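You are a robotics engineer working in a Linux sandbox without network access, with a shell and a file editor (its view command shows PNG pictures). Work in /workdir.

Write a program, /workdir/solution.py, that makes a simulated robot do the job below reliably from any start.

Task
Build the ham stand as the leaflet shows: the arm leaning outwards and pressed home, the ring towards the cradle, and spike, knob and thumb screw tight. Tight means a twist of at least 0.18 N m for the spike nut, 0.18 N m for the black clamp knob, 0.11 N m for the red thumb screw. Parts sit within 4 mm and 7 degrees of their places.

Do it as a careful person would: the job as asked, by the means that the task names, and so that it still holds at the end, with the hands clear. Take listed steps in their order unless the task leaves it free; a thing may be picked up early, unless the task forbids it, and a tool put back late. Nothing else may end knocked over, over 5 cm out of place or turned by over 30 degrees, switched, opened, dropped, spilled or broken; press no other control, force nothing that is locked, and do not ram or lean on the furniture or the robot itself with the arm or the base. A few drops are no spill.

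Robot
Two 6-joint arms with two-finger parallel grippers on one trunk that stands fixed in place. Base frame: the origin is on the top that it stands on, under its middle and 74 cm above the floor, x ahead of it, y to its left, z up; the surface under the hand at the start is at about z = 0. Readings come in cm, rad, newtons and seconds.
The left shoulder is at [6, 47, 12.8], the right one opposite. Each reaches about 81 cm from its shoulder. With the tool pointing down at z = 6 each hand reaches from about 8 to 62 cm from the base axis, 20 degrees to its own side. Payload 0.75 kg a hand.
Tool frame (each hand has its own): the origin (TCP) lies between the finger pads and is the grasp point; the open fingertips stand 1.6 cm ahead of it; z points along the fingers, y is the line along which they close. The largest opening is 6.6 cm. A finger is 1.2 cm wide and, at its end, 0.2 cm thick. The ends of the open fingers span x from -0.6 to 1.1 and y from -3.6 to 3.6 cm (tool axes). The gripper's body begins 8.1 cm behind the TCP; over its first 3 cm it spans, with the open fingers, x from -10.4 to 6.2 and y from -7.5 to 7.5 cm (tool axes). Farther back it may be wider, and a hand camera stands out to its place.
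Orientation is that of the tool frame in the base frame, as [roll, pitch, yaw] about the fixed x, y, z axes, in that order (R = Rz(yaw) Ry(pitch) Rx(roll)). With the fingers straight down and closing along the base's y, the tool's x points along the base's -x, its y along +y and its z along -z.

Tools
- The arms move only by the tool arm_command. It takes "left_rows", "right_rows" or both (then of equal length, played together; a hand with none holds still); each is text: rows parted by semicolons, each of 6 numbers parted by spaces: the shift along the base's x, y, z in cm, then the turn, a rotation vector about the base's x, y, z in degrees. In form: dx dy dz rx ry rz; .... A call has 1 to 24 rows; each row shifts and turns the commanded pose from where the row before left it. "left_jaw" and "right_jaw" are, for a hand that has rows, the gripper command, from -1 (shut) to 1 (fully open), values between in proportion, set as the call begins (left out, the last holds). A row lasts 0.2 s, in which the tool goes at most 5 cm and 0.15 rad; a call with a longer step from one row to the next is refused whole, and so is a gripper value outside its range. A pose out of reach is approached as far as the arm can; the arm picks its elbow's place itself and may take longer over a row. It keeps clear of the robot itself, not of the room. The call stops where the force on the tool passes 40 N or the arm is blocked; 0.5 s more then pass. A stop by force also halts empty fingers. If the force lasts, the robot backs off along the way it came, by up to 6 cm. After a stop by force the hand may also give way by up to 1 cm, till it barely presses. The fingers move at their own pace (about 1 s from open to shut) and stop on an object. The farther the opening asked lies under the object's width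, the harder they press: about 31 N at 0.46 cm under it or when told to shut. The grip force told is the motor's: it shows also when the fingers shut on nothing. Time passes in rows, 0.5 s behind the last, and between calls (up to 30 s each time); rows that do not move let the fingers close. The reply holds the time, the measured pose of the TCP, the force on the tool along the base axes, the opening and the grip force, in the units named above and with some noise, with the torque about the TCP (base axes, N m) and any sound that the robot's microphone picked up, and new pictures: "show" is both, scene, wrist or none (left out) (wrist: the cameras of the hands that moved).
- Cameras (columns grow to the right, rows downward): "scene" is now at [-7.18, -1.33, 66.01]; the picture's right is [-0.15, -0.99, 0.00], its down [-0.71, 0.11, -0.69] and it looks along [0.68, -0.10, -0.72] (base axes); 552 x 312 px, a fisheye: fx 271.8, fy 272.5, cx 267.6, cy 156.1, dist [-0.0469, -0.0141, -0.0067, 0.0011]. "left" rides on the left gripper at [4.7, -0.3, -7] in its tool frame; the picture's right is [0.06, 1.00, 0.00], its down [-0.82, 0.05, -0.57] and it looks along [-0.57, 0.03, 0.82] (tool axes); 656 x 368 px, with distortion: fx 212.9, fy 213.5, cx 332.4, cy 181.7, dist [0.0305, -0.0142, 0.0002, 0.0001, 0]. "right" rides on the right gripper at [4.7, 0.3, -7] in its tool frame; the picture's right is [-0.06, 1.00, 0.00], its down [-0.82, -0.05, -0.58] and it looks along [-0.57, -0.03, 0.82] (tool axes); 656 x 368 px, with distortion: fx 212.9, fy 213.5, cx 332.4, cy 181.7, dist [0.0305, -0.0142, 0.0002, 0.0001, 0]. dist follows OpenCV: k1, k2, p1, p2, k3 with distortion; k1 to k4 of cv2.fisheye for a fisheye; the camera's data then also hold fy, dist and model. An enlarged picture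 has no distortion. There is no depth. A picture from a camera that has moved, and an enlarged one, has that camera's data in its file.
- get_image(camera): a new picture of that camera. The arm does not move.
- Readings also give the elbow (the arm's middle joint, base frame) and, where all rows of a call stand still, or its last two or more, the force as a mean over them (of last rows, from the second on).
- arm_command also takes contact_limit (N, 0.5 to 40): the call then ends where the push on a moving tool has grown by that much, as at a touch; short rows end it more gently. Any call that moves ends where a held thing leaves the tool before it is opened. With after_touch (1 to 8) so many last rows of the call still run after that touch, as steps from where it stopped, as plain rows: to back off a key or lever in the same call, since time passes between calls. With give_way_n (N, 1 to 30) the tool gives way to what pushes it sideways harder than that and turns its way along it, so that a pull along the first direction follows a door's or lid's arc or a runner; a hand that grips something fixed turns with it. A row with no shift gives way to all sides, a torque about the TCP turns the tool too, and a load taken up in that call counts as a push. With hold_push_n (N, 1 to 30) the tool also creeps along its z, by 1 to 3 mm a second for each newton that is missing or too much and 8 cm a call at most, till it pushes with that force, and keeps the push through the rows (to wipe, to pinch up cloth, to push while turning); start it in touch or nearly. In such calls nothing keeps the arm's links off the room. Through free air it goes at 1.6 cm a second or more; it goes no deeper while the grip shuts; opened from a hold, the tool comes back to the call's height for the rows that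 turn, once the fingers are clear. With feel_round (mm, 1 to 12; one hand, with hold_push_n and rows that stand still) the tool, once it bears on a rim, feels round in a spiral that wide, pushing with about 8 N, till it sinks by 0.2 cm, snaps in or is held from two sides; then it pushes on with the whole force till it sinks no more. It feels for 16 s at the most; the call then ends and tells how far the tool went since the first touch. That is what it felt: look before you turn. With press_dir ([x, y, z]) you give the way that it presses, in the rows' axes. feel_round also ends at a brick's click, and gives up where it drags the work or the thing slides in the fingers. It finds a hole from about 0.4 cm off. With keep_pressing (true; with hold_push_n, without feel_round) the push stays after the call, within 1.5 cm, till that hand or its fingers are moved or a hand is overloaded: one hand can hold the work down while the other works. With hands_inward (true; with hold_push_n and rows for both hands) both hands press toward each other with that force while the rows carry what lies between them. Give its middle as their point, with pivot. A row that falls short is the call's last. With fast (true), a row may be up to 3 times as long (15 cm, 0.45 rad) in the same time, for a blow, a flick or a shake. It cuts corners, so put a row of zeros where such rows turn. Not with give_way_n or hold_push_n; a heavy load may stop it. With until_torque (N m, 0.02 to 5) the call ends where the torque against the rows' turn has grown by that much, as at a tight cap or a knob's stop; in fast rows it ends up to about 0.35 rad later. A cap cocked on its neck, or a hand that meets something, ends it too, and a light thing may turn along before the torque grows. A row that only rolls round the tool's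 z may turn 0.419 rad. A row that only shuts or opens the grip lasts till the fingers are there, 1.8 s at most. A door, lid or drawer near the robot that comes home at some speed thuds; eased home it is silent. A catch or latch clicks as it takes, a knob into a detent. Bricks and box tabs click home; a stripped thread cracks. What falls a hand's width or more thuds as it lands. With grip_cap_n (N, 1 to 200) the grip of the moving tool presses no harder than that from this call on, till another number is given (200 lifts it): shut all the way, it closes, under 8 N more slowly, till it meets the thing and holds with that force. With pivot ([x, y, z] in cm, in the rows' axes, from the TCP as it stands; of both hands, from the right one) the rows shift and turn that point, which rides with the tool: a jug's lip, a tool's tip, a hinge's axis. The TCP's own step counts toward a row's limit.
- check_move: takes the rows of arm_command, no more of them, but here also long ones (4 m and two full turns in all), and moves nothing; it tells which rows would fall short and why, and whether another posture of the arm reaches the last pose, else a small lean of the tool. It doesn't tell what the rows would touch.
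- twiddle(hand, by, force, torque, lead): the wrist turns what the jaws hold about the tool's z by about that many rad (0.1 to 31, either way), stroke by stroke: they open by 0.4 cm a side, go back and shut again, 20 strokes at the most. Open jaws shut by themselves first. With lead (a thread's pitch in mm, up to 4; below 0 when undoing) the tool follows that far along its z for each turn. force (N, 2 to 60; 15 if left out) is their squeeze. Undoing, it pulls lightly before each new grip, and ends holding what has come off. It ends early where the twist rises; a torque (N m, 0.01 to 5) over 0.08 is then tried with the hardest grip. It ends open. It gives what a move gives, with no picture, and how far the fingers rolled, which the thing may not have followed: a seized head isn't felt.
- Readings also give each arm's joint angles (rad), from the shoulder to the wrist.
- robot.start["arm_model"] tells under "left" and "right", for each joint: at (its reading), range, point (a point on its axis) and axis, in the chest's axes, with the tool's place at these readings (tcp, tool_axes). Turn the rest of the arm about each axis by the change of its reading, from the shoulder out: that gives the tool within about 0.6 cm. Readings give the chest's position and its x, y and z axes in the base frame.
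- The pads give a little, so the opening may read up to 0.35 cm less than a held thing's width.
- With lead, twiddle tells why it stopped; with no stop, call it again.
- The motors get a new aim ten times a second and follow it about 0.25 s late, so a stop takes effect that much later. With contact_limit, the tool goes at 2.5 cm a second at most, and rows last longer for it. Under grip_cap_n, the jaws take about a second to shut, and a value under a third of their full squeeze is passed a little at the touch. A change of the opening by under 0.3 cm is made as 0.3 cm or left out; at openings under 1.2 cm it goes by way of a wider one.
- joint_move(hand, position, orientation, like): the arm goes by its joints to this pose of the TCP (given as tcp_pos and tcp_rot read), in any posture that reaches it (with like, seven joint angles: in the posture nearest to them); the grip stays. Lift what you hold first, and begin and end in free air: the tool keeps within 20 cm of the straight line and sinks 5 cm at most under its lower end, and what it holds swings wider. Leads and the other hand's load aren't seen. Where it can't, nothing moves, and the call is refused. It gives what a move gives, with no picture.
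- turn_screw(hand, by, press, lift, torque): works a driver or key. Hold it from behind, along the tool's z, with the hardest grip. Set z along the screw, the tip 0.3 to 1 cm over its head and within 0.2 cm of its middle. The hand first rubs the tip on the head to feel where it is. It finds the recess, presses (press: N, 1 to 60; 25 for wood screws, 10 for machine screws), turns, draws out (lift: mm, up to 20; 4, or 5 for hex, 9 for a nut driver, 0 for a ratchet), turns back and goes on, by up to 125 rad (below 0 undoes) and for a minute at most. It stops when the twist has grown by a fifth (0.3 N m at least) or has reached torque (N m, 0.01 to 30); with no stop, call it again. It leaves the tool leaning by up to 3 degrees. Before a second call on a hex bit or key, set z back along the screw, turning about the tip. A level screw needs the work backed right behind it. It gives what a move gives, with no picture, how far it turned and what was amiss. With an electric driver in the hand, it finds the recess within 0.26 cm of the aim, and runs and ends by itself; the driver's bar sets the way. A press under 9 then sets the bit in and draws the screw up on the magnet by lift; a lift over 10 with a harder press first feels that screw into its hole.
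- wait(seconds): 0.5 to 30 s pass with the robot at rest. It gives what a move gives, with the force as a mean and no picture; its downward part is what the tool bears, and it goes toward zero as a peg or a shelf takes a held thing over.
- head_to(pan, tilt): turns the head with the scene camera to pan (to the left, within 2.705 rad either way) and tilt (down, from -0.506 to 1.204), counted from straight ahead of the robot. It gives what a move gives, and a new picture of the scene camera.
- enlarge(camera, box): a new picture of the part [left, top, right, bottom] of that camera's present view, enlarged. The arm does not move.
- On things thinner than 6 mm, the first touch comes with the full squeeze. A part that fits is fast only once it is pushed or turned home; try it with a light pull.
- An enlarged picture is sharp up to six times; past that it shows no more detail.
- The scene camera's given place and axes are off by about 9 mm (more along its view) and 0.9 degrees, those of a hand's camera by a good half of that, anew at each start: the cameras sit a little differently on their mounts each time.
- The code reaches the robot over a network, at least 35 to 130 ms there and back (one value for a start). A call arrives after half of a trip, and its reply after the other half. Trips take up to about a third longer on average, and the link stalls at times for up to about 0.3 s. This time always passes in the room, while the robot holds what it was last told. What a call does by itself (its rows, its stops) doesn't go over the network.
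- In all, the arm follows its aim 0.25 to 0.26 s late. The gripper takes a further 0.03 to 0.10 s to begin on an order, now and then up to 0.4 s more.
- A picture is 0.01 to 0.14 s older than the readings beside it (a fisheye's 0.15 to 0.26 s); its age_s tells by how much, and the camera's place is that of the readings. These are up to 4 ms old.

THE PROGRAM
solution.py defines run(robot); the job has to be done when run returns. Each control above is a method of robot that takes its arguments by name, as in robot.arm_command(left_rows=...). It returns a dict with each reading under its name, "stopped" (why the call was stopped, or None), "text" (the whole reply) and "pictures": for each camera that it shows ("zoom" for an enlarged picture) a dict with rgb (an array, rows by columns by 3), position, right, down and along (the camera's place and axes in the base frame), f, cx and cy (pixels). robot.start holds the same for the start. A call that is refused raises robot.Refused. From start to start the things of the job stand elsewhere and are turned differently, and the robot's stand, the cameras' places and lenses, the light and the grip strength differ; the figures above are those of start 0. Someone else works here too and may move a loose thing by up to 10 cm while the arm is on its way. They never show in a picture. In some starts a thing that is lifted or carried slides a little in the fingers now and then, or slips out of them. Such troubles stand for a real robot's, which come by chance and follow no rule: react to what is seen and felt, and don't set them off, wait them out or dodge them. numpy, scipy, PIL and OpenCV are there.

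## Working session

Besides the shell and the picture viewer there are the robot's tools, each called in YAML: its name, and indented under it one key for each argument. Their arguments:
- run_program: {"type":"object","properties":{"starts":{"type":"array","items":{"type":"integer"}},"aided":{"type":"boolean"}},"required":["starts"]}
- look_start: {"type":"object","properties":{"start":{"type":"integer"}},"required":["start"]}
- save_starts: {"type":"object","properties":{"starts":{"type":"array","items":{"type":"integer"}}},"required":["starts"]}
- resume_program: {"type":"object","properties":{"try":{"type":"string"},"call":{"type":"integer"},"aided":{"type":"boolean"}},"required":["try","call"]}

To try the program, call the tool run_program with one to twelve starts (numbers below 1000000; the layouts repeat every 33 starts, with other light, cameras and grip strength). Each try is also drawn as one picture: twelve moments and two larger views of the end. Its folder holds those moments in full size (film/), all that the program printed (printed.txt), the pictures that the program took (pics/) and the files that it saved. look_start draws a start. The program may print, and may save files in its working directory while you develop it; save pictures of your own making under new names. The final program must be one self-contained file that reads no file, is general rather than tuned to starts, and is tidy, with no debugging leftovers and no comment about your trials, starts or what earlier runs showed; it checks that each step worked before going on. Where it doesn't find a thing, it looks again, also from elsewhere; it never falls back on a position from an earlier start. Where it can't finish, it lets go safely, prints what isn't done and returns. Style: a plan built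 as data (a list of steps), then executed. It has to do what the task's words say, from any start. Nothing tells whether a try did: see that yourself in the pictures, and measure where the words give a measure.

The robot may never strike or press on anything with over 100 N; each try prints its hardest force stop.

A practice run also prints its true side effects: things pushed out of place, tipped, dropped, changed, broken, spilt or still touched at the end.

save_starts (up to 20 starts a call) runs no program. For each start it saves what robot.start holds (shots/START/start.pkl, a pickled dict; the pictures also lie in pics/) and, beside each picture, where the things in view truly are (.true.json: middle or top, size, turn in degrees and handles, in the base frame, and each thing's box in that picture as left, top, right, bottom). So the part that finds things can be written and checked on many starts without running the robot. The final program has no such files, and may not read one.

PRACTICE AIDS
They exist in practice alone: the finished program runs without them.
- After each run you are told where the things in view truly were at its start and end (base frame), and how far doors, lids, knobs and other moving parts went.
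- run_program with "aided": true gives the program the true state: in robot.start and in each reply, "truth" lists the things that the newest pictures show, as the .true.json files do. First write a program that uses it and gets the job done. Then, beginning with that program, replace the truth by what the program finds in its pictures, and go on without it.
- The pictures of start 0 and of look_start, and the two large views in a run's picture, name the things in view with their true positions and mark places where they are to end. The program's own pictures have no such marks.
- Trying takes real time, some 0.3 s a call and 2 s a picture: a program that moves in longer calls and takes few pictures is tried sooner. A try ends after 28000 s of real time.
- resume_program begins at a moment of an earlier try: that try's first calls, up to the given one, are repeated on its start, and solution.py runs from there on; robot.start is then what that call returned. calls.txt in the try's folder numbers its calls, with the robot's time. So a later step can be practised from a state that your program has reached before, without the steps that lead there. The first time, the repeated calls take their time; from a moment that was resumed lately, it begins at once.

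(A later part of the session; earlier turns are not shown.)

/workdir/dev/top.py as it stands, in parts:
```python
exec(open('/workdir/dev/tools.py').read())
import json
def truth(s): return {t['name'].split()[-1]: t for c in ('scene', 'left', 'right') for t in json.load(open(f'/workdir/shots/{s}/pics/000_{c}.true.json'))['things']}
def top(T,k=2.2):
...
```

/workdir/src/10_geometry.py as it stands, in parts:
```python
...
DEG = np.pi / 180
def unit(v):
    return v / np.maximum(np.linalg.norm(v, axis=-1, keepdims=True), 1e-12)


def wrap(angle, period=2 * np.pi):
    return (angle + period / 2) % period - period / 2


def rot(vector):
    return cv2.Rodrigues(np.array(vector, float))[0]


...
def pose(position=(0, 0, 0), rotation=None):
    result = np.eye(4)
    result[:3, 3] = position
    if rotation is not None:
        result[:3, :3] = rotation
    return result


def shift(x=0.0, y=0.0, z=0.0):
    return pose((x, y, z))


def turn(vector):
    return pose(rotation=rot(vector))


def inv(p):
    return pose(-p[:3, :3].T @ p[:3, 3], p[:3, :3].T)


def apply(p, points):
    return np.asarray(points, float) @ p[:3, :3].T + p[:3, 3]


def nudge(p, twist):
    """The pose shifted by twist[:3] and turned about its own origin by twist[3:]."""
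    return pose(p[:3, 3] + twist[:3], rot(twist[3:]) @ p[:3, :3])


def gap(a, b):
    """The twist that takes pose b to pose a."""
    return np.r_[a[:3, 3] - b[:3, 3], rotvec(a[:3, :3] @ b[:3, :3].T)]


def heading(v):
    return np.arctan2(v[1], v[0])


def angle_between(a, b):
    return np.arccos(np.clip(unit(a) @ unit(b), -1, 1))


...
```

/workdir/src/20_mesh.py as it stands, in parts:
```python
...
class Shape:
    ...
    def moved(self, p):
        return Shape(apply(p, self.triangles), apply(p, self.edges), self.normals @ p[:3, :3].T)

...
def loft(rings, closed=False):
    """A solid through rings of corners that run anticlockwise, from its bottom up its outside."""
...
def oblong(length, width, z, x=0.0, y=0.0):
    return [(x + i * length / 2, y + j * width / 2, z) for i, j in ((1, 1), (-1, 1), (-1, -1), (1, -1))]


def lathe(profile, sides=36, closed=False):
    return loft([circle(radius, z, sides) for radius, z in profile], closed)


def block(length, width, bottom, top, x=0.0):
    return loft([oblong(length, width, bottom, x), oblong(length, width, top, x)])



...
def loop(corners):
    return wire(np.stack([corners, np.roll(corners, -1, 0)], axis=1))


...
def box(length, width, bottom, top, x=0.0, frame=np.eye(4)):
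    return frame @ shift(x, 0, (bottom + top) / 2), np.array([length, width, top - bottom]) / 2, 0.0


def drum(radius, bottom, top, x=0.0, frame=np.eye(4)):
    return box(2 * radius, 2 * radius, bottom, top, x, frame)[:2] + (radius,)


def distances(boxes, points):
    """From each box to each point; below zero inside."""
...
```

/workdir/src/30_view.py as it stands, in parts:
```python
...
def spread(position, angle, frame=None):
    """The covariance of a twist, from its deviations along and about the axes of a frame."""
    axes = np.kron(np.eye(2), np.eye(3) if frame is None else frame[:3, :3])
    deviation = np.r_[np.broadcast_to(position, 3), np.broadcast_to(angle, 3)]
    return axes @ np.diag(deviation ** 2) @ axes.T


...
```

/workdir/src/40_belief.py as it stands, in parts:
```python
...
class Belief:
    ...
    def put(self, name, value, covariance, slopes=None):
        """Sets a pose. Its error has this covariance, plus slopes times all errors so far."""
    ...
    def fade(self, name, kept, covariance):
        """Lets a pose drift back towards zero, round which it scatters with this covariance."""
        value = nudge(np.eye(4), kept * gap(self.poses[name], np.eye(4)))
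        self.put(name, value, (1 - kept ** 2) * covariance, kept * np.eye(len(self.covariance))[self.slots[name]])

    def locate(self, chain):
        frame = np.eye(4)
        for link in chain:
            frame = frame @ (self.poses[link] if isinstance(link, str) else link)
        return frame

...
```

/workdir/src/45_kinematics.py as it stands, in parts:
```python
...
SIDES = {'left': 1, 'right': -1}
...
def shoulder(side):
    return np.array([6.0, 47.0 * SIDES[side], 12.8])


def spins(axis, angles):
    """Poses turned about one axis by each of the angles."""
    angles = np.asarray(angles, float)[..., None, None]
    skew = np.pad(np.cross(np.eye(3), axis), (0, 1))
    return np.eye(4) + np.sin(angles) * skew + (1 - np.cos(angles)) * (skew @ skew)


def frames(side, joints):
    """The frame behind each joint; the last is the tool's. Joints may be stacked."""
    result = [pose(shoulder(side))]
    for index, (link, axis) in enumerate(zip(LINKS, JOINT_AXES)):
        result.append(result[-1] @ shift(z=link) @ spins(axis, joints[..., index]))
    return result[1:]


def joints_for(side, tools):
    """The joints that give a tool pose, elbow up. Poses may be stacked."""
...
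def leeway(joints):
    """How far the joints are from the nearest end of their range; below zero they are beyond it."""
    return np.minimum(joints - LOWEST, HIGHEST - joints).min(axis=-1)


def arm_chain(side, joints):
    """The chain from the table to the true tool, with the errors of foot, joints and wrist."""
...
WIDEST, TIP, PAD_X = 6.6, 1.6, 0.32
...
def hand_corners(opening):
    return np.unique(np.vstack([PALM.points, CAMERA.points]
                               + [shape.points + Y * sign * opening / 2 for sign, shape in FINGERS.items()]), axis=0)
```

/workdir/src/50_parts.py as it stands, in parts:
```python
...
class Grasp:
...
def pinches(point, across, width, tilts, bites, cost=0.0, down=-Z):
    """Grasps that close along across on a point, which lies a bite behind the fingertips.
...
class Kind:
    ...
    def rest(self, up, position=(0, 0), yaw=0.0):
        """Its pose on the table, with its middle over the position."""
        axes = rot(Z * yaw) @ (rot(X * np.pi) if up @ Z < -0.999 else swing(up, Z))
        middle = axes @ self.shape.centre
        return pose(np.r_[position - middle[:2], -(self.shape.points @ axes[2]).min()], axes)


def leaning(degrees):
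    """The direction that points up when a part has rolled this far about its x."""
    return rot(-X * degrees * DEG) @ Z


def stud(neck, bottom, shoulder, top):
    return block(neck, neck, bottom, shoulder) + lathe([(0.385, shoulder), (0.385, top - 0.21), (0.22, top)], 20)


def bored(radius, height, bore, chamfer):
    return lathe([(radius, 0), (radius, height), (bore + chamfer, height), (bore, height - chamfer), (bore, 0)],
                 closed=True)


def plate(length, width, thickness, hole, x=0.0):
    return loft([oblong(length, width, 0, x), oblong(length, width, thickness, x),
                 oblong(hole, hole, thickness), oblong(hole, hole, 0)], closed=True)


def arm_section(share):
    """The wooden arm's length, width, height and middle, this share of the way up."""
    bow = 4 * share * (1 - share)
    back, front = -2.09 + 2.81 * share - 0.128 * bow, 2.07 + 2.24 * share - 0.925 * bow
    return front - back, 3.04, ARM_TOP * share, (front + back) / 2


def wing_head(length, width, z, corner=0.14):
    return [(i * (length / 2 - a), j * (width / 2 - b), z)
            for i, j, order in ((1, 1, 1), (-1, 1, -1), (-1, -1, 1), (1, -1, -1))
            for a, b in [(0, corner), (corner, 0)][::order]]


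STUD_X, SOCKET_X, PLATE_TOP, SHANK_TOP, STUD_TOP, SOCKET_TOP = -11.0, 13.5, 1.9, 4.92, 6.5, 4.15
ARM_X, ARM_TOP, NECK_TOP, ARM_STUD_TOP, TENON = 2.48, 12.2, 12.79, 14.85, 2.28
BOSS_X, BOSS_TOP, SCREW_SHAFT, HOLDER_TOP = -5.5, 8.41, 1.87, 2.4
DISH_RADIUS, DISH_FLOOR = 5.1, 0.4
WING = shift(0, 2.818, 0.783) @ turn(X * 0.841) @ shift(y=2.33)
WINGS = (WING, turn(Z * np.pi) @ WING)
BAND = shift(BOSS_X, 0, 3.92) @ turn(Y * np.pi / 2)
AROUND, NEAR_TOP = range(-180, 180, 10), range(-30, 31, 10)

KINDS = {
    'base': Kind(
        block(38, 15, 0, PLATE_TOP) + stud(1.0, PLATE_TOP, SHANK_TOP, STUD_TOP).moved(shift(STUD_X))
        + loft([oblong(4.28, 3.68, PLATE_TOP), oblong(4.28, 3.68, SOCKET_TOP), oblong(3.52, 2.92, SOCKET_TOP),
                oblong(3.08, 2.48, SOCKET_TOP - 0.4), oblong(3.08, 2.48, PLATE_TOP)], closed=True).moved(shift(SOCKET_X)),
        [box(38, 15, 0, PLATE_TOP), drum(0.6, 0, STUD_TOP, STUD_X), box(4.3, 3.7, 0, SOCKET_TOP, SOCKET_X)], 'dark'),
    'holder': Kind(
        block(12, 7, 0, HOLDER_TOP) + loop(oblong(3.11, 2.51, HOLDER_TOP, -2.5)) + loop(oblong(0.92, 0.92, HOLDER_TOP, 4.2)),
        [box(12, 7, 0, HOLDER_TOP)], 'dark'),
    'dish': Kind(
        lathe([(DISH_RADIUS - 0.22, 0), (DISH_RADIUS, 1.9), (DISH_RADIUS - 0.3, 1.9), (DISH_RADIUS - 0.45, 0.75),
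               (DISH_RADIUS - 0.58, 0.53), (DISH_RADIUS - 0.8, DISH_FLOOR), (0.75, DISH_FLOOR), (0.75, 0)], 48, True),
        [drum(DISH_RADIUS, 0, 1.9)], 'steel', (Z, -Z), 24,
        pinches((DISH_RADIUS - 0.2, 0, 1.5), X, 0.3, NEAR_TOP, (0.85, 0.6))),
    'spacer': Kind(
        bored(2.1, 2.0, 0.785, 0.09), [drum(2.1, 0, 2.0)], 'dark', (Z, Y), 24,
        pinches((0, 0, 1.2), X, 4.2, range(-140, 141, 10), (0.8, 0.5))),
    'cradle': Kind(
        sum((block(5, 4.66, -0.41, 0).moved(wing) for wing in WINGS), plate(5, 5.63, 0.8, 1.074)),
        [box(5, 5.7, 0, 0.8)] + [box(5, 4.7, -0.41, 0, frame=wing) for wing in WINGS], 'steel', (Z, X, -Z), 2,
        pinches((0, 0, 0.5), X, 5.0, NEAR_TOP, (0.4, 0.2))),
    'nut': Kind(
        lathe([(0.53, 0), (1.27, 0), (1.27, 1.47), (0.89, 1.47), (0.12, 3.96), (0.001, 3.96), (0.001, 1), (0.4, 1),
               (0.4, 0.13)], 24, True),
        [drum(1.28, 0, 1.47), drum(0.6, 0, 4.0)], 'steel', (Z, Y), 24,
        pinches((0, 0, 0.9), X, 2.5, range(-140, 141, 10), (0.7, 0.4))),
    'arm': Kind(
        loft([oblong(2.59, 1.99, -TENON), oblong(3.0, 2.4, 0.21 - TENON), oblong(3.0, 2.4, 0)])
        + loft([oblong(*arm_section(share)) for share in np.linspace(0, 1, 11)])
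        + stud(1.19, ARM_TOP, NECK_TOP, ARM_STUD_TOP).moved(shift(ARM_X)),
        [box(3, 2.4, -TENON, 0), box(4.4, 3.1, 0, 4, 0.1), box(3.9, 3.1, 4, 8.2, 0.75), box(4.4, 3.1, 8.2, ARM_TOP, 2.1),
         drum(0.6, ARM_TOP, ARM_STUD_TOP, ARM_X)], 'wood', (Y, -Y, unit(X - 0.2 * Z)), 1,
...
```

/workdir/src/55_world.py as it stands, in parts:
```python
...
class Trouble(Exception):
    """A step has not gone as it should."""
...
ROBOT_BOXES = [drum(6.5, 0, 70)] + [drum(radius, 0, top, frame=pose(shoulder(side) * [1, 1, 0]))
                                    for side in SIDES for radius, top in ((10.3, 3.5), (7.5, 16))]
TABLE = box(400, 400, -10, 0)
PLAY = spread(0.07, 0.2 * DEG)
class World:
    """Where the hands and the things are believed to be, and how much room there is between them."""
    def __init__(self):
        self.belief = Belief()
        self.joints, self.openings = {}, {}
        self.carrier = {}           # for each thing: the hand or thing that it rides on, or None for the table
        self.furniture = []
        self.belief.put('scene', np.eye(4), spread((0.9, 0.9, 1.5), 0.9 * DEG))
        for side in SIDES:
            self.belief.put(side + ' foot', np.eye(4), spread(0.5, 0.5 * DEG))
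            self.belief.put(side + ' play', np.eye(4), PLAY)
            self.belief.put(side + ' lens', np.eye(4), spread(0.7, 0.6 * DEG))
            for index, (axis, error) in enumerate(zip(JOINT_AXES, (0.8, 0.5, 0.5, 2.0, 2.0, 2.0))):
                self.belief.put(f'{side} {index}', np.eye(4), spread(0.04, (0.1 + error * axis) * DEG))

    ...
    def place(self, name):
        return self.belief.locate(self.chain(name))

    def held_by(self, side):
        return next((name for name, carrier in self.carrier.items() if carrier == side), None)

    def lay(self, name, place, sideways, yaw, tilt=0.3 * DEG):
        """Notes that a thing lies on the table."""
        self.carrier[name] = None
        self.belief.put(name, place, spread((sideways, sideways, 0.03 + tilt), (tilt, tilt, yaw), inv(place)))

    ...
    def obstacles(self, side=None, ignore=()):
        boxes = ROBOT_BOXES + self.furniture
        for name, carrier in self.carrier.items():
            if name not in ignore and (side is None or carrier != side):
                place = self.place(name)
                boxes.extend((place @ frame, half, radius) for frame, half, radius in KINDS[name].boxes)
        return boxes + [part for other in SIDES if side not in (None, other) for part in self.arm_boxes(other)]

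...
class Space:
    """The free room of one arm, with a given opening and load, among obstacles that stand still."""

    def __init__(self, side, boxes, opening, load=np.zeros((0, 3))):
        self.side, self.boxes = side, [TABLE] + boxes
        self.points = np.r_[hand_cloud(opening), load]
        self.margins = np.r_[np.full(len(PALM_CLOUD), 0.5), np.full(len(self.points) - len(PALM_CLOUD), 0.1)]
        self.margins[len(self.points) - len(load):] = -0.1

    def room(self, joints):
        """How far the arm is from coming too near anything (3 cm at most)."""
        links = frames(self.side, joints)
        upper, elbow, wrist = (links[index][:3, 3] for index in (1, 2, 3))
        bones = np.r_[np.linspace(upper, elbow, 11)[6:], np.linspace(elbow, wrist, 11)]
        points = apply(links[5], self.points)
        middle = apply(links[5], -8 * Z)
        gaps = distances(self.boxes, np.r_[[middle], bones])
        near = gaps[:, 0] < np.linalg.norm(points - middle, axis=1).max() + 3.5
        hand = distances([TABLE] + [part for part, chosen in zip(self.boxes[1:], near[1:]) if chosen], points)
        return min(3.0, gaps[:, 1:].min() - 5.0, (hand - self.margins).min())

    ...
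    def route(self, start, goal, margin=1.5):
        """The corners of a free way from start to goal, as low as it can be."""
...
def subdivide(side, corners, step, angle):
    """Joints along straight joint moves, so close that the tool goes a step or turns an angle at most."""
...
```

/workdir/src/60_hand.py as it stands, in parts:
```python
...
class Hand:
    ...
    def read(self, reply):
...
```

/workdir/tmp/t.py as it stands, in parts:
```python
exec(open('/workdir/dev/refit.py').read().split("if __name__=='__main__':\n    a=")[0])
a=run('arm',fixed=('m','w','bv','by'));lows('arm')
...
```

View /workdir/tmp/a.png

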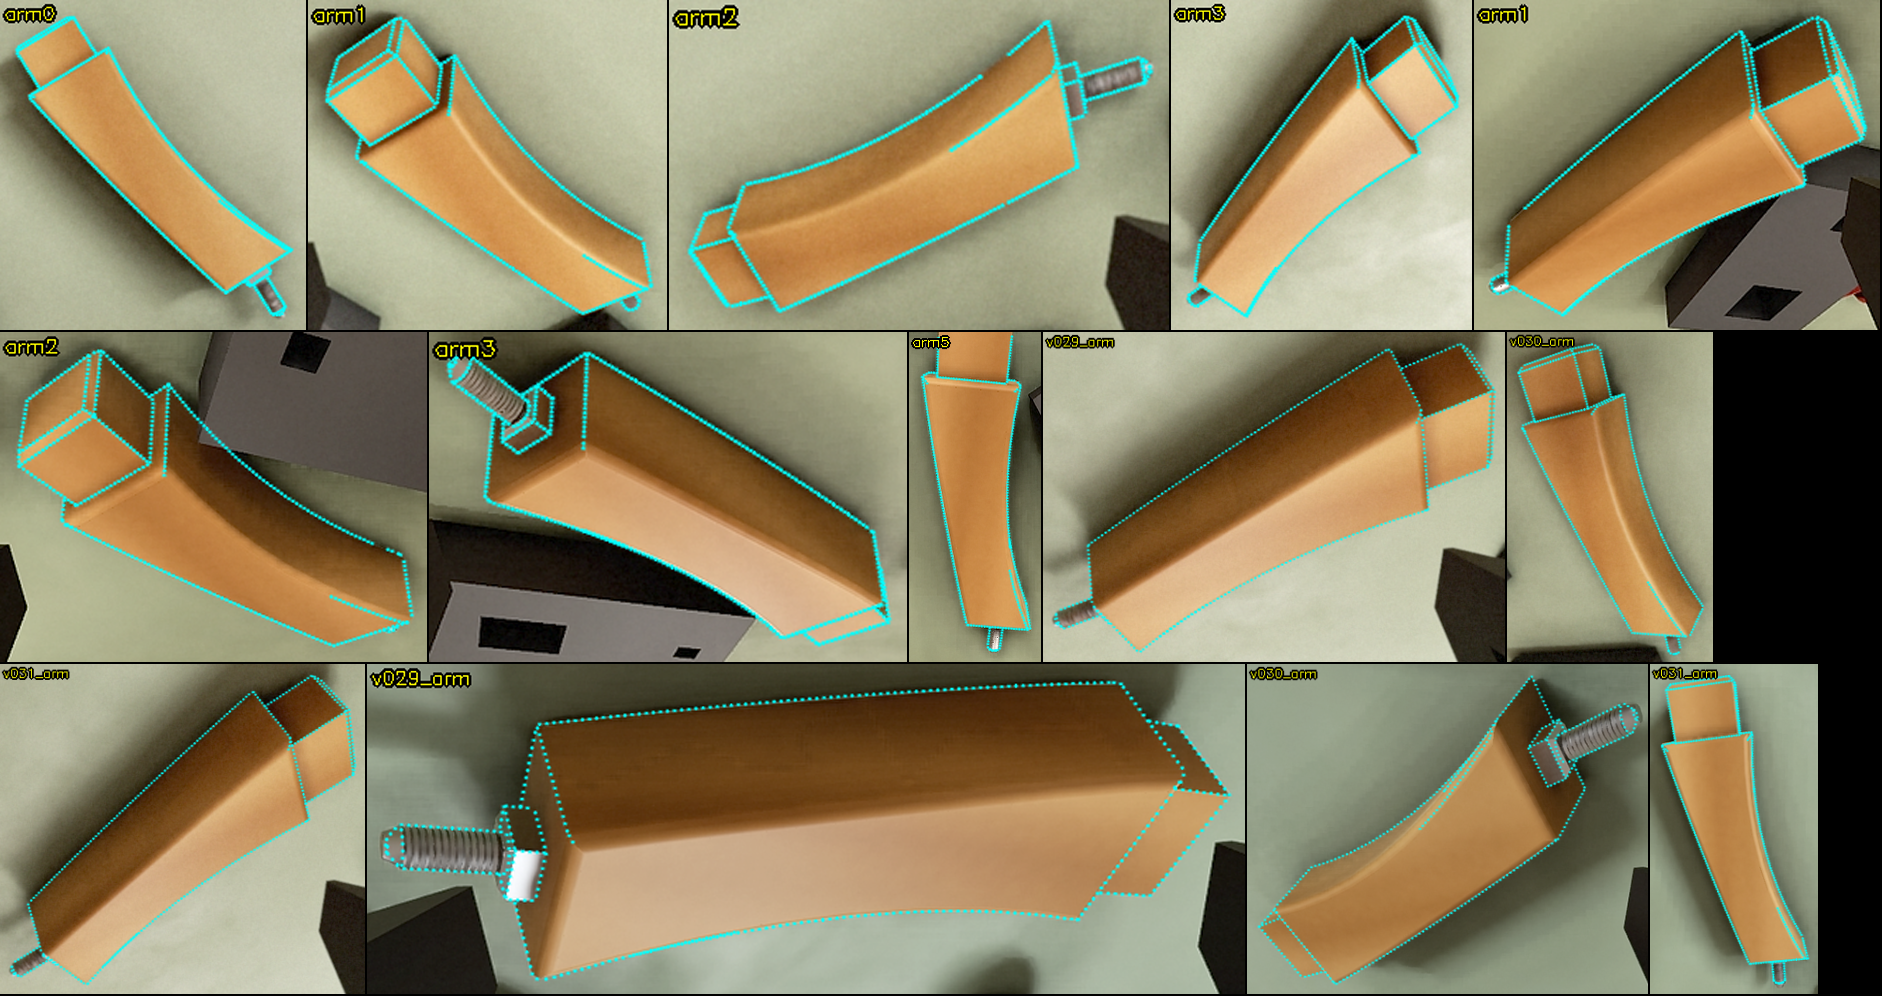

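```bash
cd /workdir && python - <<'EOF'
s=open('src/50_parts.py').read()
a=s.index('def arm_section'); b=s.index('def wing_head')
s=s[:a]+'''def arm_side(y, inset):
    """The wooden arm's bowed outline at this y, drawn in by the rounding of its edges."""
    share = np.linspace(0, 1, 11)
    bow, z = 4 * share * (1 - share), inset + share * (ARM_TOP - 2 * inset)
    back, front = -2.1 + 2.78 * share - 0.137 * bow, 2.08 + 2.2 * share - 0.905 * bow
    return np.r_[np.c_[back + inset, np.full(11, y), z], np.c_[front - inset, np.full(11, y), z][::-1]]


'''+s[b:]
a=s.index('STUD_X, SOCKET_X'); 
s=s[:a]+'''STUD_X, SOCKET_X, PLATE_TOP, SHANK_TOP, STUD_TOP, SOCKET_TOP = -11.0, 13.5, 1.9, 4.92, 6.5, 4.15
ARM_X, ARM_TOP, NECK_TOP, ARM_STUD_TOP, TENON = 2.48, 12.18, 12.76, 14.83, 2.25
BOSS_X, BOSS_TOP, SCREW_SHAFT, HOLDER_TOP = -5.5, 8.41, 1.82, 2.4
DISH_RADIUS, DISH_TOP, DISH_FLOOR, SPACER_TOP, CRADLE_TOP, RING_TOP, WASHER_TOP = 5.38, 1.8, 0.3, 1.98, 0.8, 0.61, 0.82
WING = shift(0, 2.8, 0.778) @ turn(X * 0.841) @ shift(y=2.316)
WINGS = (WING, turn(Z * np.pi) @ WING)
BAND = shift(BOSS_X, 0, 3.92) @ turn(Y * np.pi / 2)
AROUND, SIDEWAYS, NEAR_TOP = range(-180, 180, 5), range(-140, 141, 5), range(-35, 36, 5)

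KINDS = {
    'base': Kind(
        block(38, 15, 0, PLATE_TOP) + stud(1.0, PLATE_TOP, SHANK_TOP, STUD_TOP).moved(shift(STUD_X))
        + loft([oblong(4.28, 3.68, PLATE_TOP), oblong(4.28, 3.68, SOCKET_TOP), oblong(3.52, 2.92, SOCKET_TOP),
                oblong(3.08, 2.48, SOCKET_TOP - 0.4), oblong(3.08, 2.48, PLATE_TOP)], closed=True).moved(shift(SOCKET_X)),
        [box(38, 15, 0, PLATE_TOP), drum(0.6, 0, STUD_TOP, STUD_X), box(4.3, 3.7, 0, SOCKET_TOP, SOCKET_X)], 'dark'),
    'holder': Kind(
        block(12, 7, 0, HOLDER_TOP) + loop(oblong(3.11, 2.51, HOLDER_TOP, -2.5)) + loop(oblong(0.92, 0.92, HOLDER_TOP, 4.2)),
        [box(12, 7, 0, HOLDER_TOP)], 'dark'),
    'dish': Kind(
        lathe([(DISH_RADIUS, 0), (DISH_RADIUS, DISH_TOP), (5.08, DISH_TOP), (5.08, 0.7), (4.98, 0.5), (4.78, 0.37),
               (4.48, DISH_FLOOR), (0.765, DISH_FLOOR), (0.765, 0)], 48, True),
        [drum(DISH_RADIUS, 0, DISH_FLOOR)]
        + [box(0.45, 2.8, 0, DISH_TOP, 5.15, turn(Z * angle * DEG)) for angle in range(0, 360, 30)], 'steel', (Z, -Z), 24,
        pinches((5.23, 0, 1.4), X, 0.3, NEAR_TOP, (0.7, 0.45))),
    'spacer': Kind(
        bored(2.075, SPACER_TOP, 0.775, 0.09), [drum(2.1, 0, SPACER_TOP)], 'dark', (Z, Y), 24,
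        pinches((0, 0, 1.2), X, 4.15, SIDEWAYS, (0.8, 0.5))),
    'cradle': Kind(
        sum((block(4.97, 4.63, -0.41, 0).moved(wing) for wing in WINGS), plate(4.97, 5.6, CRADLE_TOP, 1.07)),
        [box(5, 5.7, 0, CRADLE_TOP)] + [box(5, 4.7, -0.41, 0, frame=wing) for wing in WINGS], 'steel', (Z, X, -Z), 2,
        pinches((0, 0, 0.5), X, 5.0, NEAR_TOP, (0.35, 0.15))),
    'nut': Kind(
        lathe([(0.53, 0), (1.27, 0), (1.27, 1.47), (0.89, 1.47), (0.12, 3.96), (0.001, 3.96), (0.001, 1), (0.4, 1),
               (0.4, 0.13)], 24, True),
        [drum(1.28, 0, 1.47), drum(0.6, 0, 4.0)], 'steel', (Z, Y), 24,
        pinches((0, 0, 0.9), X, 2.5, SIDEWAYS, (0.65, 0.4))),
    'arm': Kind(
        loft([oblong(2.6, 2.0, -TENON), oblong(3.0, 2.4, 0.2 - TENON), oblong(3.0, 2.4, 0)])
        + loft([arm_side(y, inset) for y, inset in ((-1.7, 0.25), (-1.61, 0.09), (-1.45, 0), (1.45, 0), (1.61, 0.09),
                                                    (1.7, 0.25))])
        + stud(1.19, ARM_TOP, NECK_TOP, ARM_STUD_TOP).moved(shift(ARM_X)),
        [box(3, 2.4, -TENON, 0), box(4.3, 3.4, 0, 4, 0.05), box(3.6, 3.4, 4, 8.2, 0.6), box(4.5, 3.4, 8.2, ARM_TOP, 2.05),
         drum(0.6, ARM_TOP, ARM_STUD_TOP, ARM_X)], 'wood', (Y, -Y, unit(X - 0.2 * Z)), 1,
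        pinches((0.83, 0, 6.8), (1, 0, -0.225), 3.0, SIDEWAYS, (1.2,), down=unit(-Z - 0.225 * X))
        + pinches((2.2, 0, 11.0), Y, 3.4, NEAR_TOP, (1.0,))),
    'ring': Kind(
        plate(8.7, 3.21, RING_TOP, 1.265, -2.55)
        + lathe([(3.5, -0.905), (3.5, 0.905), (3.1, 0.905), (3.1, -0.905)], closed=True).moved(BAND)
        + lathe([(0.945, 7.2), (0.945, BOSS_TOP), (0.595, BOSS_TOP), (0.447, BOSS_TOP - 0.15), (0.447, 7.2)], 24,
                True).moved(shift(BOSS_X)),
        [box(8.7, 3.2, 0, RING_TOP, -2.55), drum(3.5, -0.91, 0.91, frame=BAND), drum(0.95, 7, BOSS_TOP, BOSS_X)],
        'steel', (Z, X), 1,
        pinches((BOSS_X, 0, 7.6), X, 1.85, NEAR_TOP, (1.2,), 1.0) + pinches((-0.4, 0, 0.4), Y, 3.2, (0,), (0.3,))),
    'washer': Kind(
        bored(1.335, WASHER_TOP, 0.46, 0.085), [drum(1.35, 0, WASHER_TOP)], 'brass', (Z, Y), 24,
        pinches((0, 0, 0.5), X, 2.67, SIDEWAYS, (0.35, 0.15))),
    'knob': Kind(
        lathe([(1.28, 0), (1.52, 0.8), (1.66, 1.27), (1.66, 2.13), (1.54, 2.35), (1.1, 2.7)]),
        [drum(1.7, 0, 2.75)], 'dark', (Z, Y, -Z), 24,
        pinches((0, 0, 1.7), X, 3.35, AROUND, (0.8,))),
    'screw': Kind(
        loft([wing_head(3.18, 0.83, 2.49), wing_head(3.31, 0.965, 2.62), wing_head(3.31, 0.965, 3.82),
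              wing_head(3.18, 0.83, 3.96)])
        + lathe([(0.83, SCREW_SHAFT), (0.83, 2.49)], 24) + lathe([(0.22, 0), (0.38, 0.22), (0.38, SCREW_SHAFT)], 16),
        [box(3.4, 1.0, 2.5, 4.0), drum(0.85, SCREW_SHAFT, 2.6), drum(0.4, 0, 2)], 'red', (leaning(103), -Z), 2,
        pinches((0, 0, 3.2), X, 3.3, AROUND, (0.55, 0.3, 0.1))),
}


@dataclass
class Seat:
    """Where a part goes on its carrier. It meets the carrier at the first of its gates, and narrows at the others."""
    carrier: str
    place: np.ndarray
    gates: tuple
    torque: float = 0.0


def on_stud(z, gates=(STUD_TOP, SHANK_TOP), torque=0.0):
    return Seat('base', shift(STUD_X, 0, z), tuple(gate - z for gate in gates), torque)


def on_arm(z, gates=(ARM_STUD_TOP,), torque=0.0):
    return Seat('arm', shift(ARM_X, 0, z), tuple(gate - z for gate in gates), torque)


SEATS = {
    'dish': on_stud(PLATE_TOP),
    'spacer': on_stud(PLATE_TOP + DISH_FLOOR),
    'cradle': on_stud(PLATE_TOP + DISH_FLOOR + SPACER_TOP),
    'nut': on_stud(PLATE_TOP + DISH_FLOOR + SPACER_TOP + CRADLE_TOP, (STUD_TOP,), 0.18),
    'arm': Seat('base', shift(SOCKET_X, 0, SOCKET_TOP), (TENON,)),
    'ring': on_arm(ARM_TOP, (ARM_STUD_TOP, NECK_TOP)),
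    'washer': on_arm(ARM_TOP + RING_TOP),
    'knob': on_arm(ARM_TOP + RING_TOP + WASHER_TOP, torque=0.18),
    'screw': Seat('ring', shift(BOSS_X, 0, BOSS_TOP - SCREW_SHAFT), (SCREW_SHAFT,), 0.11),
}
HOLDER_SEATS = {
    'screw': [Seat('holder', shift(4.2, 0, HOLDER_TOP - SCREW_SHAFT) @ turn(Z * yaw * DEG), (SCREW_SHAFT,))
              for yaw in range(0, 180, 15)],
    'arm': [Seat('holder', shift(-2.5, 0, HOLDER_TOP) @ turn(Z * yaw), (TENON,)) for yaw in (0, np.pi)],
}
'''
open('src/50_parts.py','w').write(s)
EOF
cat runs/014_start9/calls.txt | head -20; python - <<'EOF'
import json
t=json.load(open('/workdir/shots/23/pics/000_scene.true.json'))
for x in t['things']: print(x)
EOF
```

```text
1 3.6 s arm_command
2 8.4 s arm_command
3 11.9 s arm_command
4 12.0 s get_image
5 18.0 s arm_command
6 20.1 s arm_command
7 20.2 s get_image
8 23.0 s arm_command
9 23.1 s get_image
10 25.3 s arm_command
11 25.4 s get_image
12 31.0 s arm_command
13 34.9 s arm_command
14 35.0 s get_image
15 37.6 s arm_command
16 37.7 s get_image
17 43.3 s arm_command
18 44.3 s arm_command
19 44.5 s get_image
20 47.2 s arm_command
{'name': 'slate stand base', 'centre': [27.2, -4.4, 3.3], 'size': [38.0, 15.0, 6.5], 'yaw': -165.0, 'tilt': 0, 'foot_top_z': [0.0, 6.5], 'box': [248, 186, 350, 321]}
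{'name': 'steel drip dish', 'centre': [46.9, 25.0, 1.0], 'size': [10.9, 10.9, 1.9], 'yaw': -81.0, 'tilt': 0, 'foot_top_z': [0.0, 1.9], 'box': [178, 175, 212, 206]}
{'name': 'black spacer', 'centre': [39.0, 35.8, 1.0], 'size': [4.2, 4.2, 2.0], 'yaw': 132.0, 'tilt': 0, 'foot_top_z': [0.0, 2.0], 'box': [151, 201, 166, 216]}
{'name': 'steel ham cradle', 'centre': [24.5, 18.8, 2.1], 'size': [5.0, 12.4, 4.2], 'yaw': -115.0, 'tilt': 0, 'foot_top_z': [0.0, 4.3], 'box': [177, 227, 222, 273]}
{'name': 'hoof ring', 'centre': [22.6, -37.3, 4.3], 'size': [8.7, 7.0, 8.6], 'yaw': 29.0, 'tilt': 0, 'foot_top_z': [0.0, 8.6], 'box': [387, 237, 427, 273]}
{'name': 'thick brass washer', 'centre': [36.0, -52.1, 0.5], 'size': [2.7, 2.7, 0.9], 'yaw': 20.0, 'tilt': 0, 'foot_top_z': [0.0, 0.9], 'box': [426, 210, 435, 219]}
{'name': 'spike nut', 'centre': [36.0, 27.4, 1.3], 'size': [2.6, 2.6, 4.0], 'yaw': -97.0, 'tilt': 90, 'foot_top_z': [0.0, 2.6], 'box': [173, 211, 187, 221]}
{'name': 'wooden stand arm', 'centre': [42.2, -56.4, 1.7], 'size': [6.4, 3.4, 17.2], 'yaw': 73.0, 'tilt': 90, 'foot_top_z': [0.0, 3.4], 'box': [423, 177, 449, 221]}
{'name': 'black clamp knob', 'centre': [32.6, -34.7, 1.4], 'size': [3.4, 3.4, 2.8], 'yaw': -84.0, 'tilt': 0, 'foot_top_z': [0.0, 2.8], 'box': [384, 220, 396, 233]}
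{'name': 'red thumb screw', 'centre': [30.5, -25.8, 0.9], 'size': [3.4, 1.7, 4.0], 'yaw': 118.0, 'tilt': 102, 'foot_top_z': [-0.3, 2.2], 'box': [355, 227, 370, 241]}
{'name': 'small parts holder', 'centre': [44.5, -35.0, 1.2], 'size': [12.0, 7.0, 2.4], 'yaw': 180.0, 'tilt': 0, 'foot_top_z': [0.0, 2.4], 'box': [366, 178, 398, 215]}
{'name': 'leaflet', 'centre': [60.4, -6.1, 13.3], 'size': [42.0, 19.3, 26.5], 'yaw': -95.0, 'tilt': 0, 'foot_top_z': [0.0, 26.5], 'box': [227, 86, 360, 189]}
```

```bash
cd /workdir && python - <<'EOF'
s=open('src/55_world.py').read()
s=s.replace("boxes = ROBOT_BOXES + self.furniture\n","boxes = ROBOT_BOXES + self.furniture\n")
s=s.replace('''    def __init__(self, side, boxes, opening, load=np.zeros((0, 3))):
        self.side, self.boxes = side, [TABLE] + boxes
''','''    def __init__(self, side, boxes, opening, load=np.zeros((0, 3))):
        self.side, self.boxes = side, boxes
''')
s=s.replace('''        near = gaps[:, 0] < np.linalg.norm(points - middle, axis=1).max() + 3.5
        hand = distances([TABLE] + [part for part, chosen in zip(self.boxes[1:], near[1:]) if chosen], points)
''','''        near = gaps[:, 0] <= max(np.linalg.norm(points - middle, axis=1).max() + 3.5, gaps[:, 0].min())
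        hand = distances([part for part, chosen in zip(self.boxes, near) if chosen], points)
''')
open('src/55_world.py','w').write(s)
EOF
cat > src/60_hand.py <<'EOF'


# ---------------------------------------------------------------- moving a hand

DEAD_BAND = np.array([3.0, 6.5, 4.5, 4.0, 5.0, 5.0]) / 1000     # how far friction lets each joint trail its aim
LEVERS = np.array([40, 40, 35, 20, 20, 5])                      # about how far a joint is from what it moves


class Hand:
    """Moves one arm. Joint values are as the robot reads them; tool poses are the true ones."""

    def __init__(self, robot, world, side):
        self.robot, self.world, self.side = robot, world, side
        self.read(robot.start)
        self.aim = self.joints      # what the motors are told
        self.goal = self.joints     # where that is meant to bring them

    def read(self, reply):
        self.reply = reply
        self.told = pose(reply[self.side + '_tcp_pos'],
                         Rotation.from_euler('xyz', reply[self.side + '_tcp_rot']).as_matrix())
        joints = joints_for(self.side, self.told)
        way = np.abs(joints - self.world.joints.get(self.side, joints)) @ LEVERS
        self.world.belief.fade(self.side + ' play', np.exp(-way / 150), PLAY)
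        self.world.joints[self.side] = self.joints = joints
        self.world.openings[self.side] = self.opening = reply[self.side + '_opening']

    @property
    def tool(self):
        return self.world.place(self.side)

    def joints_to(self, tools):
        """The readings at which the true tool has these poses."""
        ideal = joints = joints_for(self.side, tools)
        for _ in range(4):
            reached = joints_for(self.side, self.world.belief.locate(arm_chain(self.side, joints)))
            joints = joints + wrap(ideal - reached)
            joints[..., 2] = np.maximum(joints[..., 2], 0.12)
        return joints

    def send(self, rows, opening=None, **options):
        """One call with these twists as its rows. Returns why the robot stopped, if it did."""
        if opening is not None:
            options[self.side + '_jaw'] = float(np.clip(2 * opening / WIDEST - 1, -1, 1))
        options[self.side + '_rows'] = '; '.join(
            ' '.join(f'{value:.4f}' for value in row / np.repeat([1, DEG], 3)) for row in rows)
        self.read(self.robot.arm_command(**options))
        return self.reply['stopped']

    def command(self, aims, **options):
        """Moves the motors' aim through these joint values."""
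        aims = subdivide(self.side, [self.aim, *aims], 4.6, 0.145)
        for first in range(0, len(aims) - 1, 24):
            tools = frames(self.side, aims[first:first + 25])[5]
            if self.send([gap(b, a) for a, b in zip(tools, tools[1:])], **options):
                self.aim = self.goal = self.joints
                return self.reply['stopped']
        self.aim = aims[-1]
        return None

    def drive(self, path, **options):
        """Goes along joint values with each joint's aim one dead band ahead of it."""
        rates = np.diff(path, axis=0, prepend=[self.goal])
        self.before, self.heading = self.joints, np.clip(rates * LEVERS / 0.01, -1, 1)
        self.goal = path[-1]
        return self.command(path + DEAD_BAND * self.heading, **options)

    def tally(self):
        """After a free move: works out from the readings where the aim has got to."""
        way = np.sign(self.heading[-1])
        self.aim = np.where((self.joints - self.before) * way > 0.001, self.joints + DEAD_BAND * way,
                            np.clip(self.aim, self.joints - DEAD_BAND, self.joints + DEAD_BAND))
        self.goal = self.joints

    def follow(self, corners, step=3.0, **options):
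        """Goes through free air, in stretches after each of which the drift is taken out."""
        path = subdivide(self.side, [self.goal, *corners], step, 0.11)[1:]
        for stretch in np.split(path, [cut for cut in range(len(path) - 3, 1, -16)][::-1]):
            stopped = self.drive(stretch, **options) if len(stretch) else None
            if stopped:
                raise Trouble(f'the {self.side} hand was stopped: {stopped}')
            self.tally()

    def line(self, tool, step):
        """The joints along a straight line to a tool pose."""
        start = self.world.belief.locate(arm_chain(self.side, self.goal))
        twist = gap(tool, start)
        count = int(max(np.linalg.norm(twist[:3]) / step, np.linalg.norm(twist[3:]) / 0.1)) + 1
        path = self.joints_to(np.array([nudge(start, twist * share) for share in np.linspace(0, 1, count + 1)[1:]]))
        if np.abs(np.diff(path, axis=0, prepend=[self.goal])).max() > 0.7:
            raise Trouble(f'the {self.side} hand cannot follow a straight line here')
        return path

    def slide(self, tool, **options):
        self.follow(self.line(tool, 1.5), **options)

    def push(self, tool, step=0.5, **options):
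        """Aims at a tool pose that it may be kept from reaching."""
        return self.drive(self.line(tool, step), **options)

    def settle(self, tool, point=None, within=0.08, tries=5):
        """Corrects until a point that rides with the tool is where it would be at this tool pose."""
        point = tool[:3, 3] if point is None else point
        for _ in range(tries):
            miss = apply(self.tool @ inv(tool), point) - point
            if np.all(np.abs(miss) < within) and np.linalg.norm(gap(tool, self.tool)[3:]) < 1.0 * DEG:
                break
            self.slide(tool)

    def relax(self):
        """Takes the push off the motors."""
        self.command([self.joints])
        self.aim = self.goal = self.joints

    def jaw(self, opening, **options):
        self.send([np.zeros(6)], opening, **options)

    def space(self, ignore=(), opening=None):
        held = self.world.held_by(self.side)
        load = apply(self.world.belief.poses[held], KINDS[held].cloud) if held else np.zeros((0, 3))
        return Space(self.side, [TABLE] + self.world.obstacles(self.side, ignore), opening or self.opening, load)

    def travel(self, tool, opening=None, margin=1.5):
        """Goes to a tool pose by a free way."""
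        start, goal = joints_for(self.side, self.tool), joints_for(self.side, tool)
        corners = self.space(opening=max(self.opening, opening or 0)).route(start, goal, margin)
        self.follow(self.joints_to(frames(self.side, np.array(corners))[5]), opening=opening)
EOF
cat > src/75_planner.py <<'EOF'


# ---------------------------------------------------------------- planning where to hold a part and where to put it

STAND_OFF = 4.0     # how far the hand is drawn back to look at what it takes or has left


@dataclass
class Berth:
    """A pose in which a part stays when the hand lets go: on the table or in a seat."""
    place: np.ndarray
    seat: Seat = None
    cost: float = 0.0

    @property
    def rise(self):
        return self.seat.gates[0] + 0.8 if self.seat else 1.5


@dataclass
class Hold:
    """A hand's grasp on a part at a berth. The spin is a turn after which the part looks the same."""
    side: str
    grasp: Grasp
    spin: np.ndarray
    berth: Berth


def actual_grasp(world, name):
    side, in_hand = world.carrier[name], world.belief.poses[name]
    square = angle_between(in_hand[:3, 2], -Z) < 10 * DEG and np.linalg.norm(inv(in_hand)[:2, 3]) < 0.6
    return Grasp(inv(in_hand), world.openings[side], 0.0, square)


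def free_spots(world, name, avoid=()):
    """Places on the table with room for a part, the roomiest first, well spread."""
    spots = np.array(list(product(np.arange(10, 50, 2.0), np.arange(-56, 57, 2.0), [1.0])))
    room = distances(world.obstacles(ignore=[name]) + list(avoid), spots).min(axis=0) - KINDS[name].shape.radius
    chosen = []
    while room.max() > 1.5 and len(chosen) < 36:
        chosen.append((spots[room.argmax(), :2], 0.5 * max(0.0, 5 - room.max())))
        room[np.linalg.norm(spots - spots[room.argmax()], axis=1) < 6] = 0
    return chosen


def table_berths(world, name, ups, avoid=()):
    kind = KINDS[name]
    return [Berth(kind.rest(up, spot, yaw), None, cost + 3 * (kind.round and abs(up[2]) < 0.9))
            for spot, cost in free_spots(world, name, avoid) for up in ups
            for yaw in ([0] if kind.round and abs(up[2]) > 0.9 else np.arange(12) * np.pi / 6)]


def seat_berth(world, seat, cost=0.0):
    return Berth(world.place(seat.carrier) @ seat.place, seat, cost)


class Regrasps:
    """Finds the easiest way, by one grasp or several, from where a part is to one of the goals."""

    def __init__(self, world, name, start, goals, stops):
        self.name, self.kind, self.berths, self.goals = name, KINDS[name], [start] + goals + stops, len(goals)
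        self.holder = world.carrier[name] if start is None else None
        self.grasps = self.kind.grasps + ([actual_grasp(world, name)] if start is None else [])
        self.spins = spins(Z, np.arange(self.kind.turns) * 2 * np.pi / self.kind.turns)
        self.tools = self.spins[None] @ np.array([grasp.tool for grasp in self.grasps])[:, None]
        self.boxes, self.over_table = world.obstacles(ignore=[name]), {}
        self.costs = np.array([self.ease(berth) for berth in self.berths], np.float32)
        if start is None:
            self.costs[0, list(SIDES).index(self.holder), -1] = 0

    def ease(self, berth):
        """For each hand, grasp and spin: how awkward the arm's posture is at this berth."""
        costs = np.full((2, *self.tools.shape[:2]), np.inf)
        if berth is None:
            return costs
        level = tuple(berth.place[2].round(3))
        if level not in self.over_table:
            heights = berth.place[2] @ self.tools
            corners = np.array([np.pad(hand_corners(grasp.opening), ((0, 0), (0, 1)), constant_values=1)
                                for grasp in self.grasps])
            lowest = heights @ corners.transpose(0, 2, 1) - 0.4 * (corners[:, None, :, 2] < -5)
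            self.over_table[level] = (lowest.min(axis=2) > 0.02) & (heights[..., 2] < -0.3)
        usable = self.over_table[level]
        if berth.seat and berth.seat.torque:
            usable = usable & np.array([grasp.square for grasp in self.grasps])[:, None]
        tools = berth.place @ self.tools[usable]
        tilt = np.arccos(np.clip(-tools[:, 2, 2], -1, 1))
        for index, side in enumerate(SIDES):
            if np.linalg.norm(berth.place[:3, 3] - shoulder(side)) < 82:
                joints = joints_for(side, np.array([tools, shift(z=berth.rise) @ tools, tools @ shift(z=-STAND_OFF)]))
                spare = (leeway(joints) + [[0], [0], [0.08]]).min(axis=0)
                cost = 12 * np.maximum(0.3 - spare, 0) + 2 * tilt ** 2 + 0.1 * joints[0, :, 5] ** 2 + joints[0, :, 3] ** 2
                costs[index][usable] = np.where(spare > 0.02, cost, np.inf)
        return costs

    def crowding(self, hold):
        """The added cost of things near the hand."""
        tool = hold.berth.place @ hold.spin @ hold.grasp.tool
        joints = joints_for(hold.side, np.array([tool, tool @ shift(z=-STAND_OFF), shift(z=hold.berth.rise) @ tool]))
        space = Space(hold.side, self.boxes, hold.grasp.opening)
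        room = space.room(joints[0])
        if room > -0.05:
            room = min(room, *(space.room(others) for others in joints[1:]))
        return np.inf if room < -0.05 else 4 * max(0.0, 1.2 - room) + 10 * max(0.0, 0.3 - room)

    def cheapest(self, best):
        """The cost of the cheapest way, and its holds as (berth, hand and grasp)."""
        extra = np.tile([8 + grasp.cost for grasp in self.grasps], 2)
        stay = np.array([berth.cost if berth else 0 for berth in self.berths])
        reached, rounds, found = np.r_[0, np.full(len(best) - 1, np.inf)], [], (np.inf, None)
        for _ in range(4 if len(best) > self.goals + 1 else 1):
            picks = reached[:, None] + best
            puts = picks.min(axis=0) + extra + best
            rounds.append((picks.argmin(axis=0), puts.argmin(axis=1)))
            reached = np.r_[np.inf, (puts.min(axis=1) + stay)[1:]]
            berth = 1 + reached[1:1 + self.goals].argmin()
            if reached[berth] < found[0]:
                found = (reached[berth], [])
                for sources, grasps in rounds[::-1]:
                    found[1][:0] = [(sources[grasps[berth]], grasps[berth]), (berth, grasps[berth])]
                    berth = sources[grasps[berth]]
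            reached[1:1 + self.goals] = np.inf
            if reached.min() + 8 > found[0]:
                break
        return found

    def solve(self):
        """The cost and the holds. What stands near a hold is only looked at once the hold seems worth having."""
        costs = self.costs.reshape(len(self.berths), -1, self.kind.turns)
        best, checked = costs.min(axis=2), np.zeros(costs.shape, bool)
        checked[0] = self.holder is not None
        while True:
            total, way = self.cheapest(best)
            if way is None:
                return np.inf, []
            holds, sure = [], True
            for berth, option in way:
                side, grasp = list(SIDES)[option // len(self.grasps)], self.grasps[option % len(self.grasps)]
                while True:
                    spin = costs[berth, option].argmin()
                    hold = Hold(side, grasp, self.spins[spin], self.berths[berth])
                    if checked[berth, option, spin] or np.isinf(costs[berth, option, spin]):
                        break
                    costs[berth, option, spin] += self.crowding(hold)
                    checked[berth, option, spin] = True
                sure &= costs[berth, option, spin] < best[berth, option] + 0.2
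                best[berth, option] = costs[berth, option, spin]
                holds.append(hold)
            if sure:
                return total, holds


def plan_holds(world, name, goals, avoid=()):
    """The holds that bring a part to one of the goals: where it is taken, where it is put, and so on."""
    kind, carrier = KINDS[name], world.carrier[name]
    lodgings = HOLDER_SEATS.get(name, []) if 'holder' in world.carrier else []
    start = None if carrier in SIDES else Berth(world.place(name), world.seats.get(name))
    up = min(kind.rests, key=lambda rest: angle_between(rest, world.place(name)[2, :3]))
    cost, holds = Regrasps(world, name, start, goals, []).solve()
    for ups, enough in (({tuple(up), tuple(kind.rests[0])}, 19), (kind.rests, np.inf)):
        if cost >= enough:
            stops = table_berths(world, name, np.array(list(ups)), avoid) + [seat_berth(world, seat) for seat in lodgings]
            cost, holds = Regrasps(world, name, start, goals, stops).solve()
    if not holds:
        raise Trouble(f'no hand can bring the {name} to its place')
    return holds
EOF
python - <<'EOF'
s=open('/workdir/src/55_world.py').read()
s=s.replace("        self.furniture = []\n","        self.seats = {}             # for each thing that sits on another: the seat\n        self.furniture = []\n")
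open('/workdir/src/55_world.py','w').write(s)
EOF
cat > dev/plantest.py <<'EOF'
exec(open('/workdir/dev/tools.py').read())
def truth(s): return {t['name'].split()[-1]: t for c in ('scene', 'left', 'right') for t in json.load(open(f'/workdir/shots/{s}/pics/000_{c}.true.json'))['things']}
def leaflet_boxes(c,yaw):
    f=pose(np.r_[c[:2],0],rot(Z*(yaw+90)*DEG))
    return [box(19.3*(1-k/4),42,0,26.5*(k+1)/4,19.3*k/8,f) for k in range(4)]
def world_of(s):
    w=World()
    for n,t in truth(s).items():
        if n=='leaflet': w.furniture+=leaflet_boxes(t['centre'],t['yaw']);continue
        k=KINDS[n];up=Z if t['tilt']<45 else leaning(103) if n=='screw' else Y
        w.lay(n,k.rest(up,np.array(t['centre'][:2]),t['yaw']*DEG),.3,2*DEG)
    return w
def show(h):
    t=h.berth.place@h.spin@h.grasp.tool
    return '%s(%s%2.0f,%3.0f t%2.0f)'%(h.side[0],h.berth.seat.carrier[0]+' ' if h.berth.seat else '',*t[:2,3],np.degrees(np.arccos(np.clip(-t[2,2],-1,1))))
def assemble(w,s):
    for n,seat in SEATS.items():
        t0=time.time()
        try: r=' '.join(show(h) for h in plan_holds(w,n,[seat_berth(w,seat)]))
        except Trouble as e: r='FAIL'
        print(s,n,r,'%.1fs'%(time.time()-t0),flush=True)
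        w.carrier[n]=seat.carrier;w.belief.put(n,seat.place,spread(.03,.01));w.seats[n]=seat
if __name__=='__main__':
    for s in map(int,sys.argv[1:]): assemble(world_of(s),s)
EOF
time python dev/plantest.py 0 8 2
```

```text
0 dish l(32, 27 t 0) l(b 27,  8 t 0) 3.0s
0 spacer l(29, 44 t 0) l(b 31, 11 t 0) 8.7s
0 cradle l( 5, 19 t 5) l(b 31, 11 t 5) 0.4s
0 nut l(42, 45 t42) l(23, 38 t50) l(22, 38 t 0) l(b 31, 11 t 0) 1.8s
0 arm r(22,-28 t40) r(b 32,-14 t51) 0.1s
0 ring r(52,-44 t 5) r(a 31,-10 t 5) 0.0s
0 washer r(53,-15 t30) r(a 31,-16 t30) 3.4s
0 knob r(36,-41 t 0) r(a 31,-16 t 0) 0.0s
0 screw FAIL 6.7s
8 dish l(30, 26 t 0) l(b 21,  9 t 0) 3.1s
8 spacer l(32, 44 t 0) l(b 26, 11 t 0) 8.0s
8 cradle l( 1, 19 t10) l(b 26, 11 t10) 0.4s
8 nut l(48, 28 t21) l(47, 57 t15) l(48, 57 t45) l(37, 56 t45) l(36, 56 t 0) l(b 26, 11 t 0) 3.1s
8 arm r(40,-10 t20) r(b 26,-14 t71) 0.3s
8 ring r(24,-46 t 5) r(a 26,-10 t 5) 0.0s
8 washer r(12,-24 t 0) r(a 26,-16 t 0) 2.8s
8 knob r(47,-32 t 0) r(a 26,-16 t 0) 0.0s
8 screw r(45,-24 t32) r(48,-56 t32) r(48,-58 t53) r(h 32,-30 t50) r(h 30,-30 t 0) r(r 26,-10 t 0) 4.2s
2 dish l(47, 29 t10) l(b 31, -4 t10) 1.6s
2 spacer l(36, 34 t20) l(b 36, -6 t20) 3.3s
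2 cradle l(36, 50 t35) l(b 35, -6 t35) 0.1s
2 nut l( 7, 18 t50) l(20,-16 t40) r(20,-16 t 0) r(b 36, -6 t 0) 2.2s
2 arm r( 8,-24 t 5) r(11,-21 t 5) l(10,-22 t45) l(b 32, 19 t46) 0.2s
2 ring r(31,-39 t30) r(15, 15 t30) l(15, 15 t 0) l(a 33, 15 t 0) 0.2s
2 washer l(14, -7 t 5) l(a 32, 20 t 5) 3.4s
2 knob l(15,  1 t 0) l(a 32, 21 t 0) 0.1s
2 screw FAIL 1.1s
real	0m58.864s
user	0m58.771s
sys	0m0.180s
```

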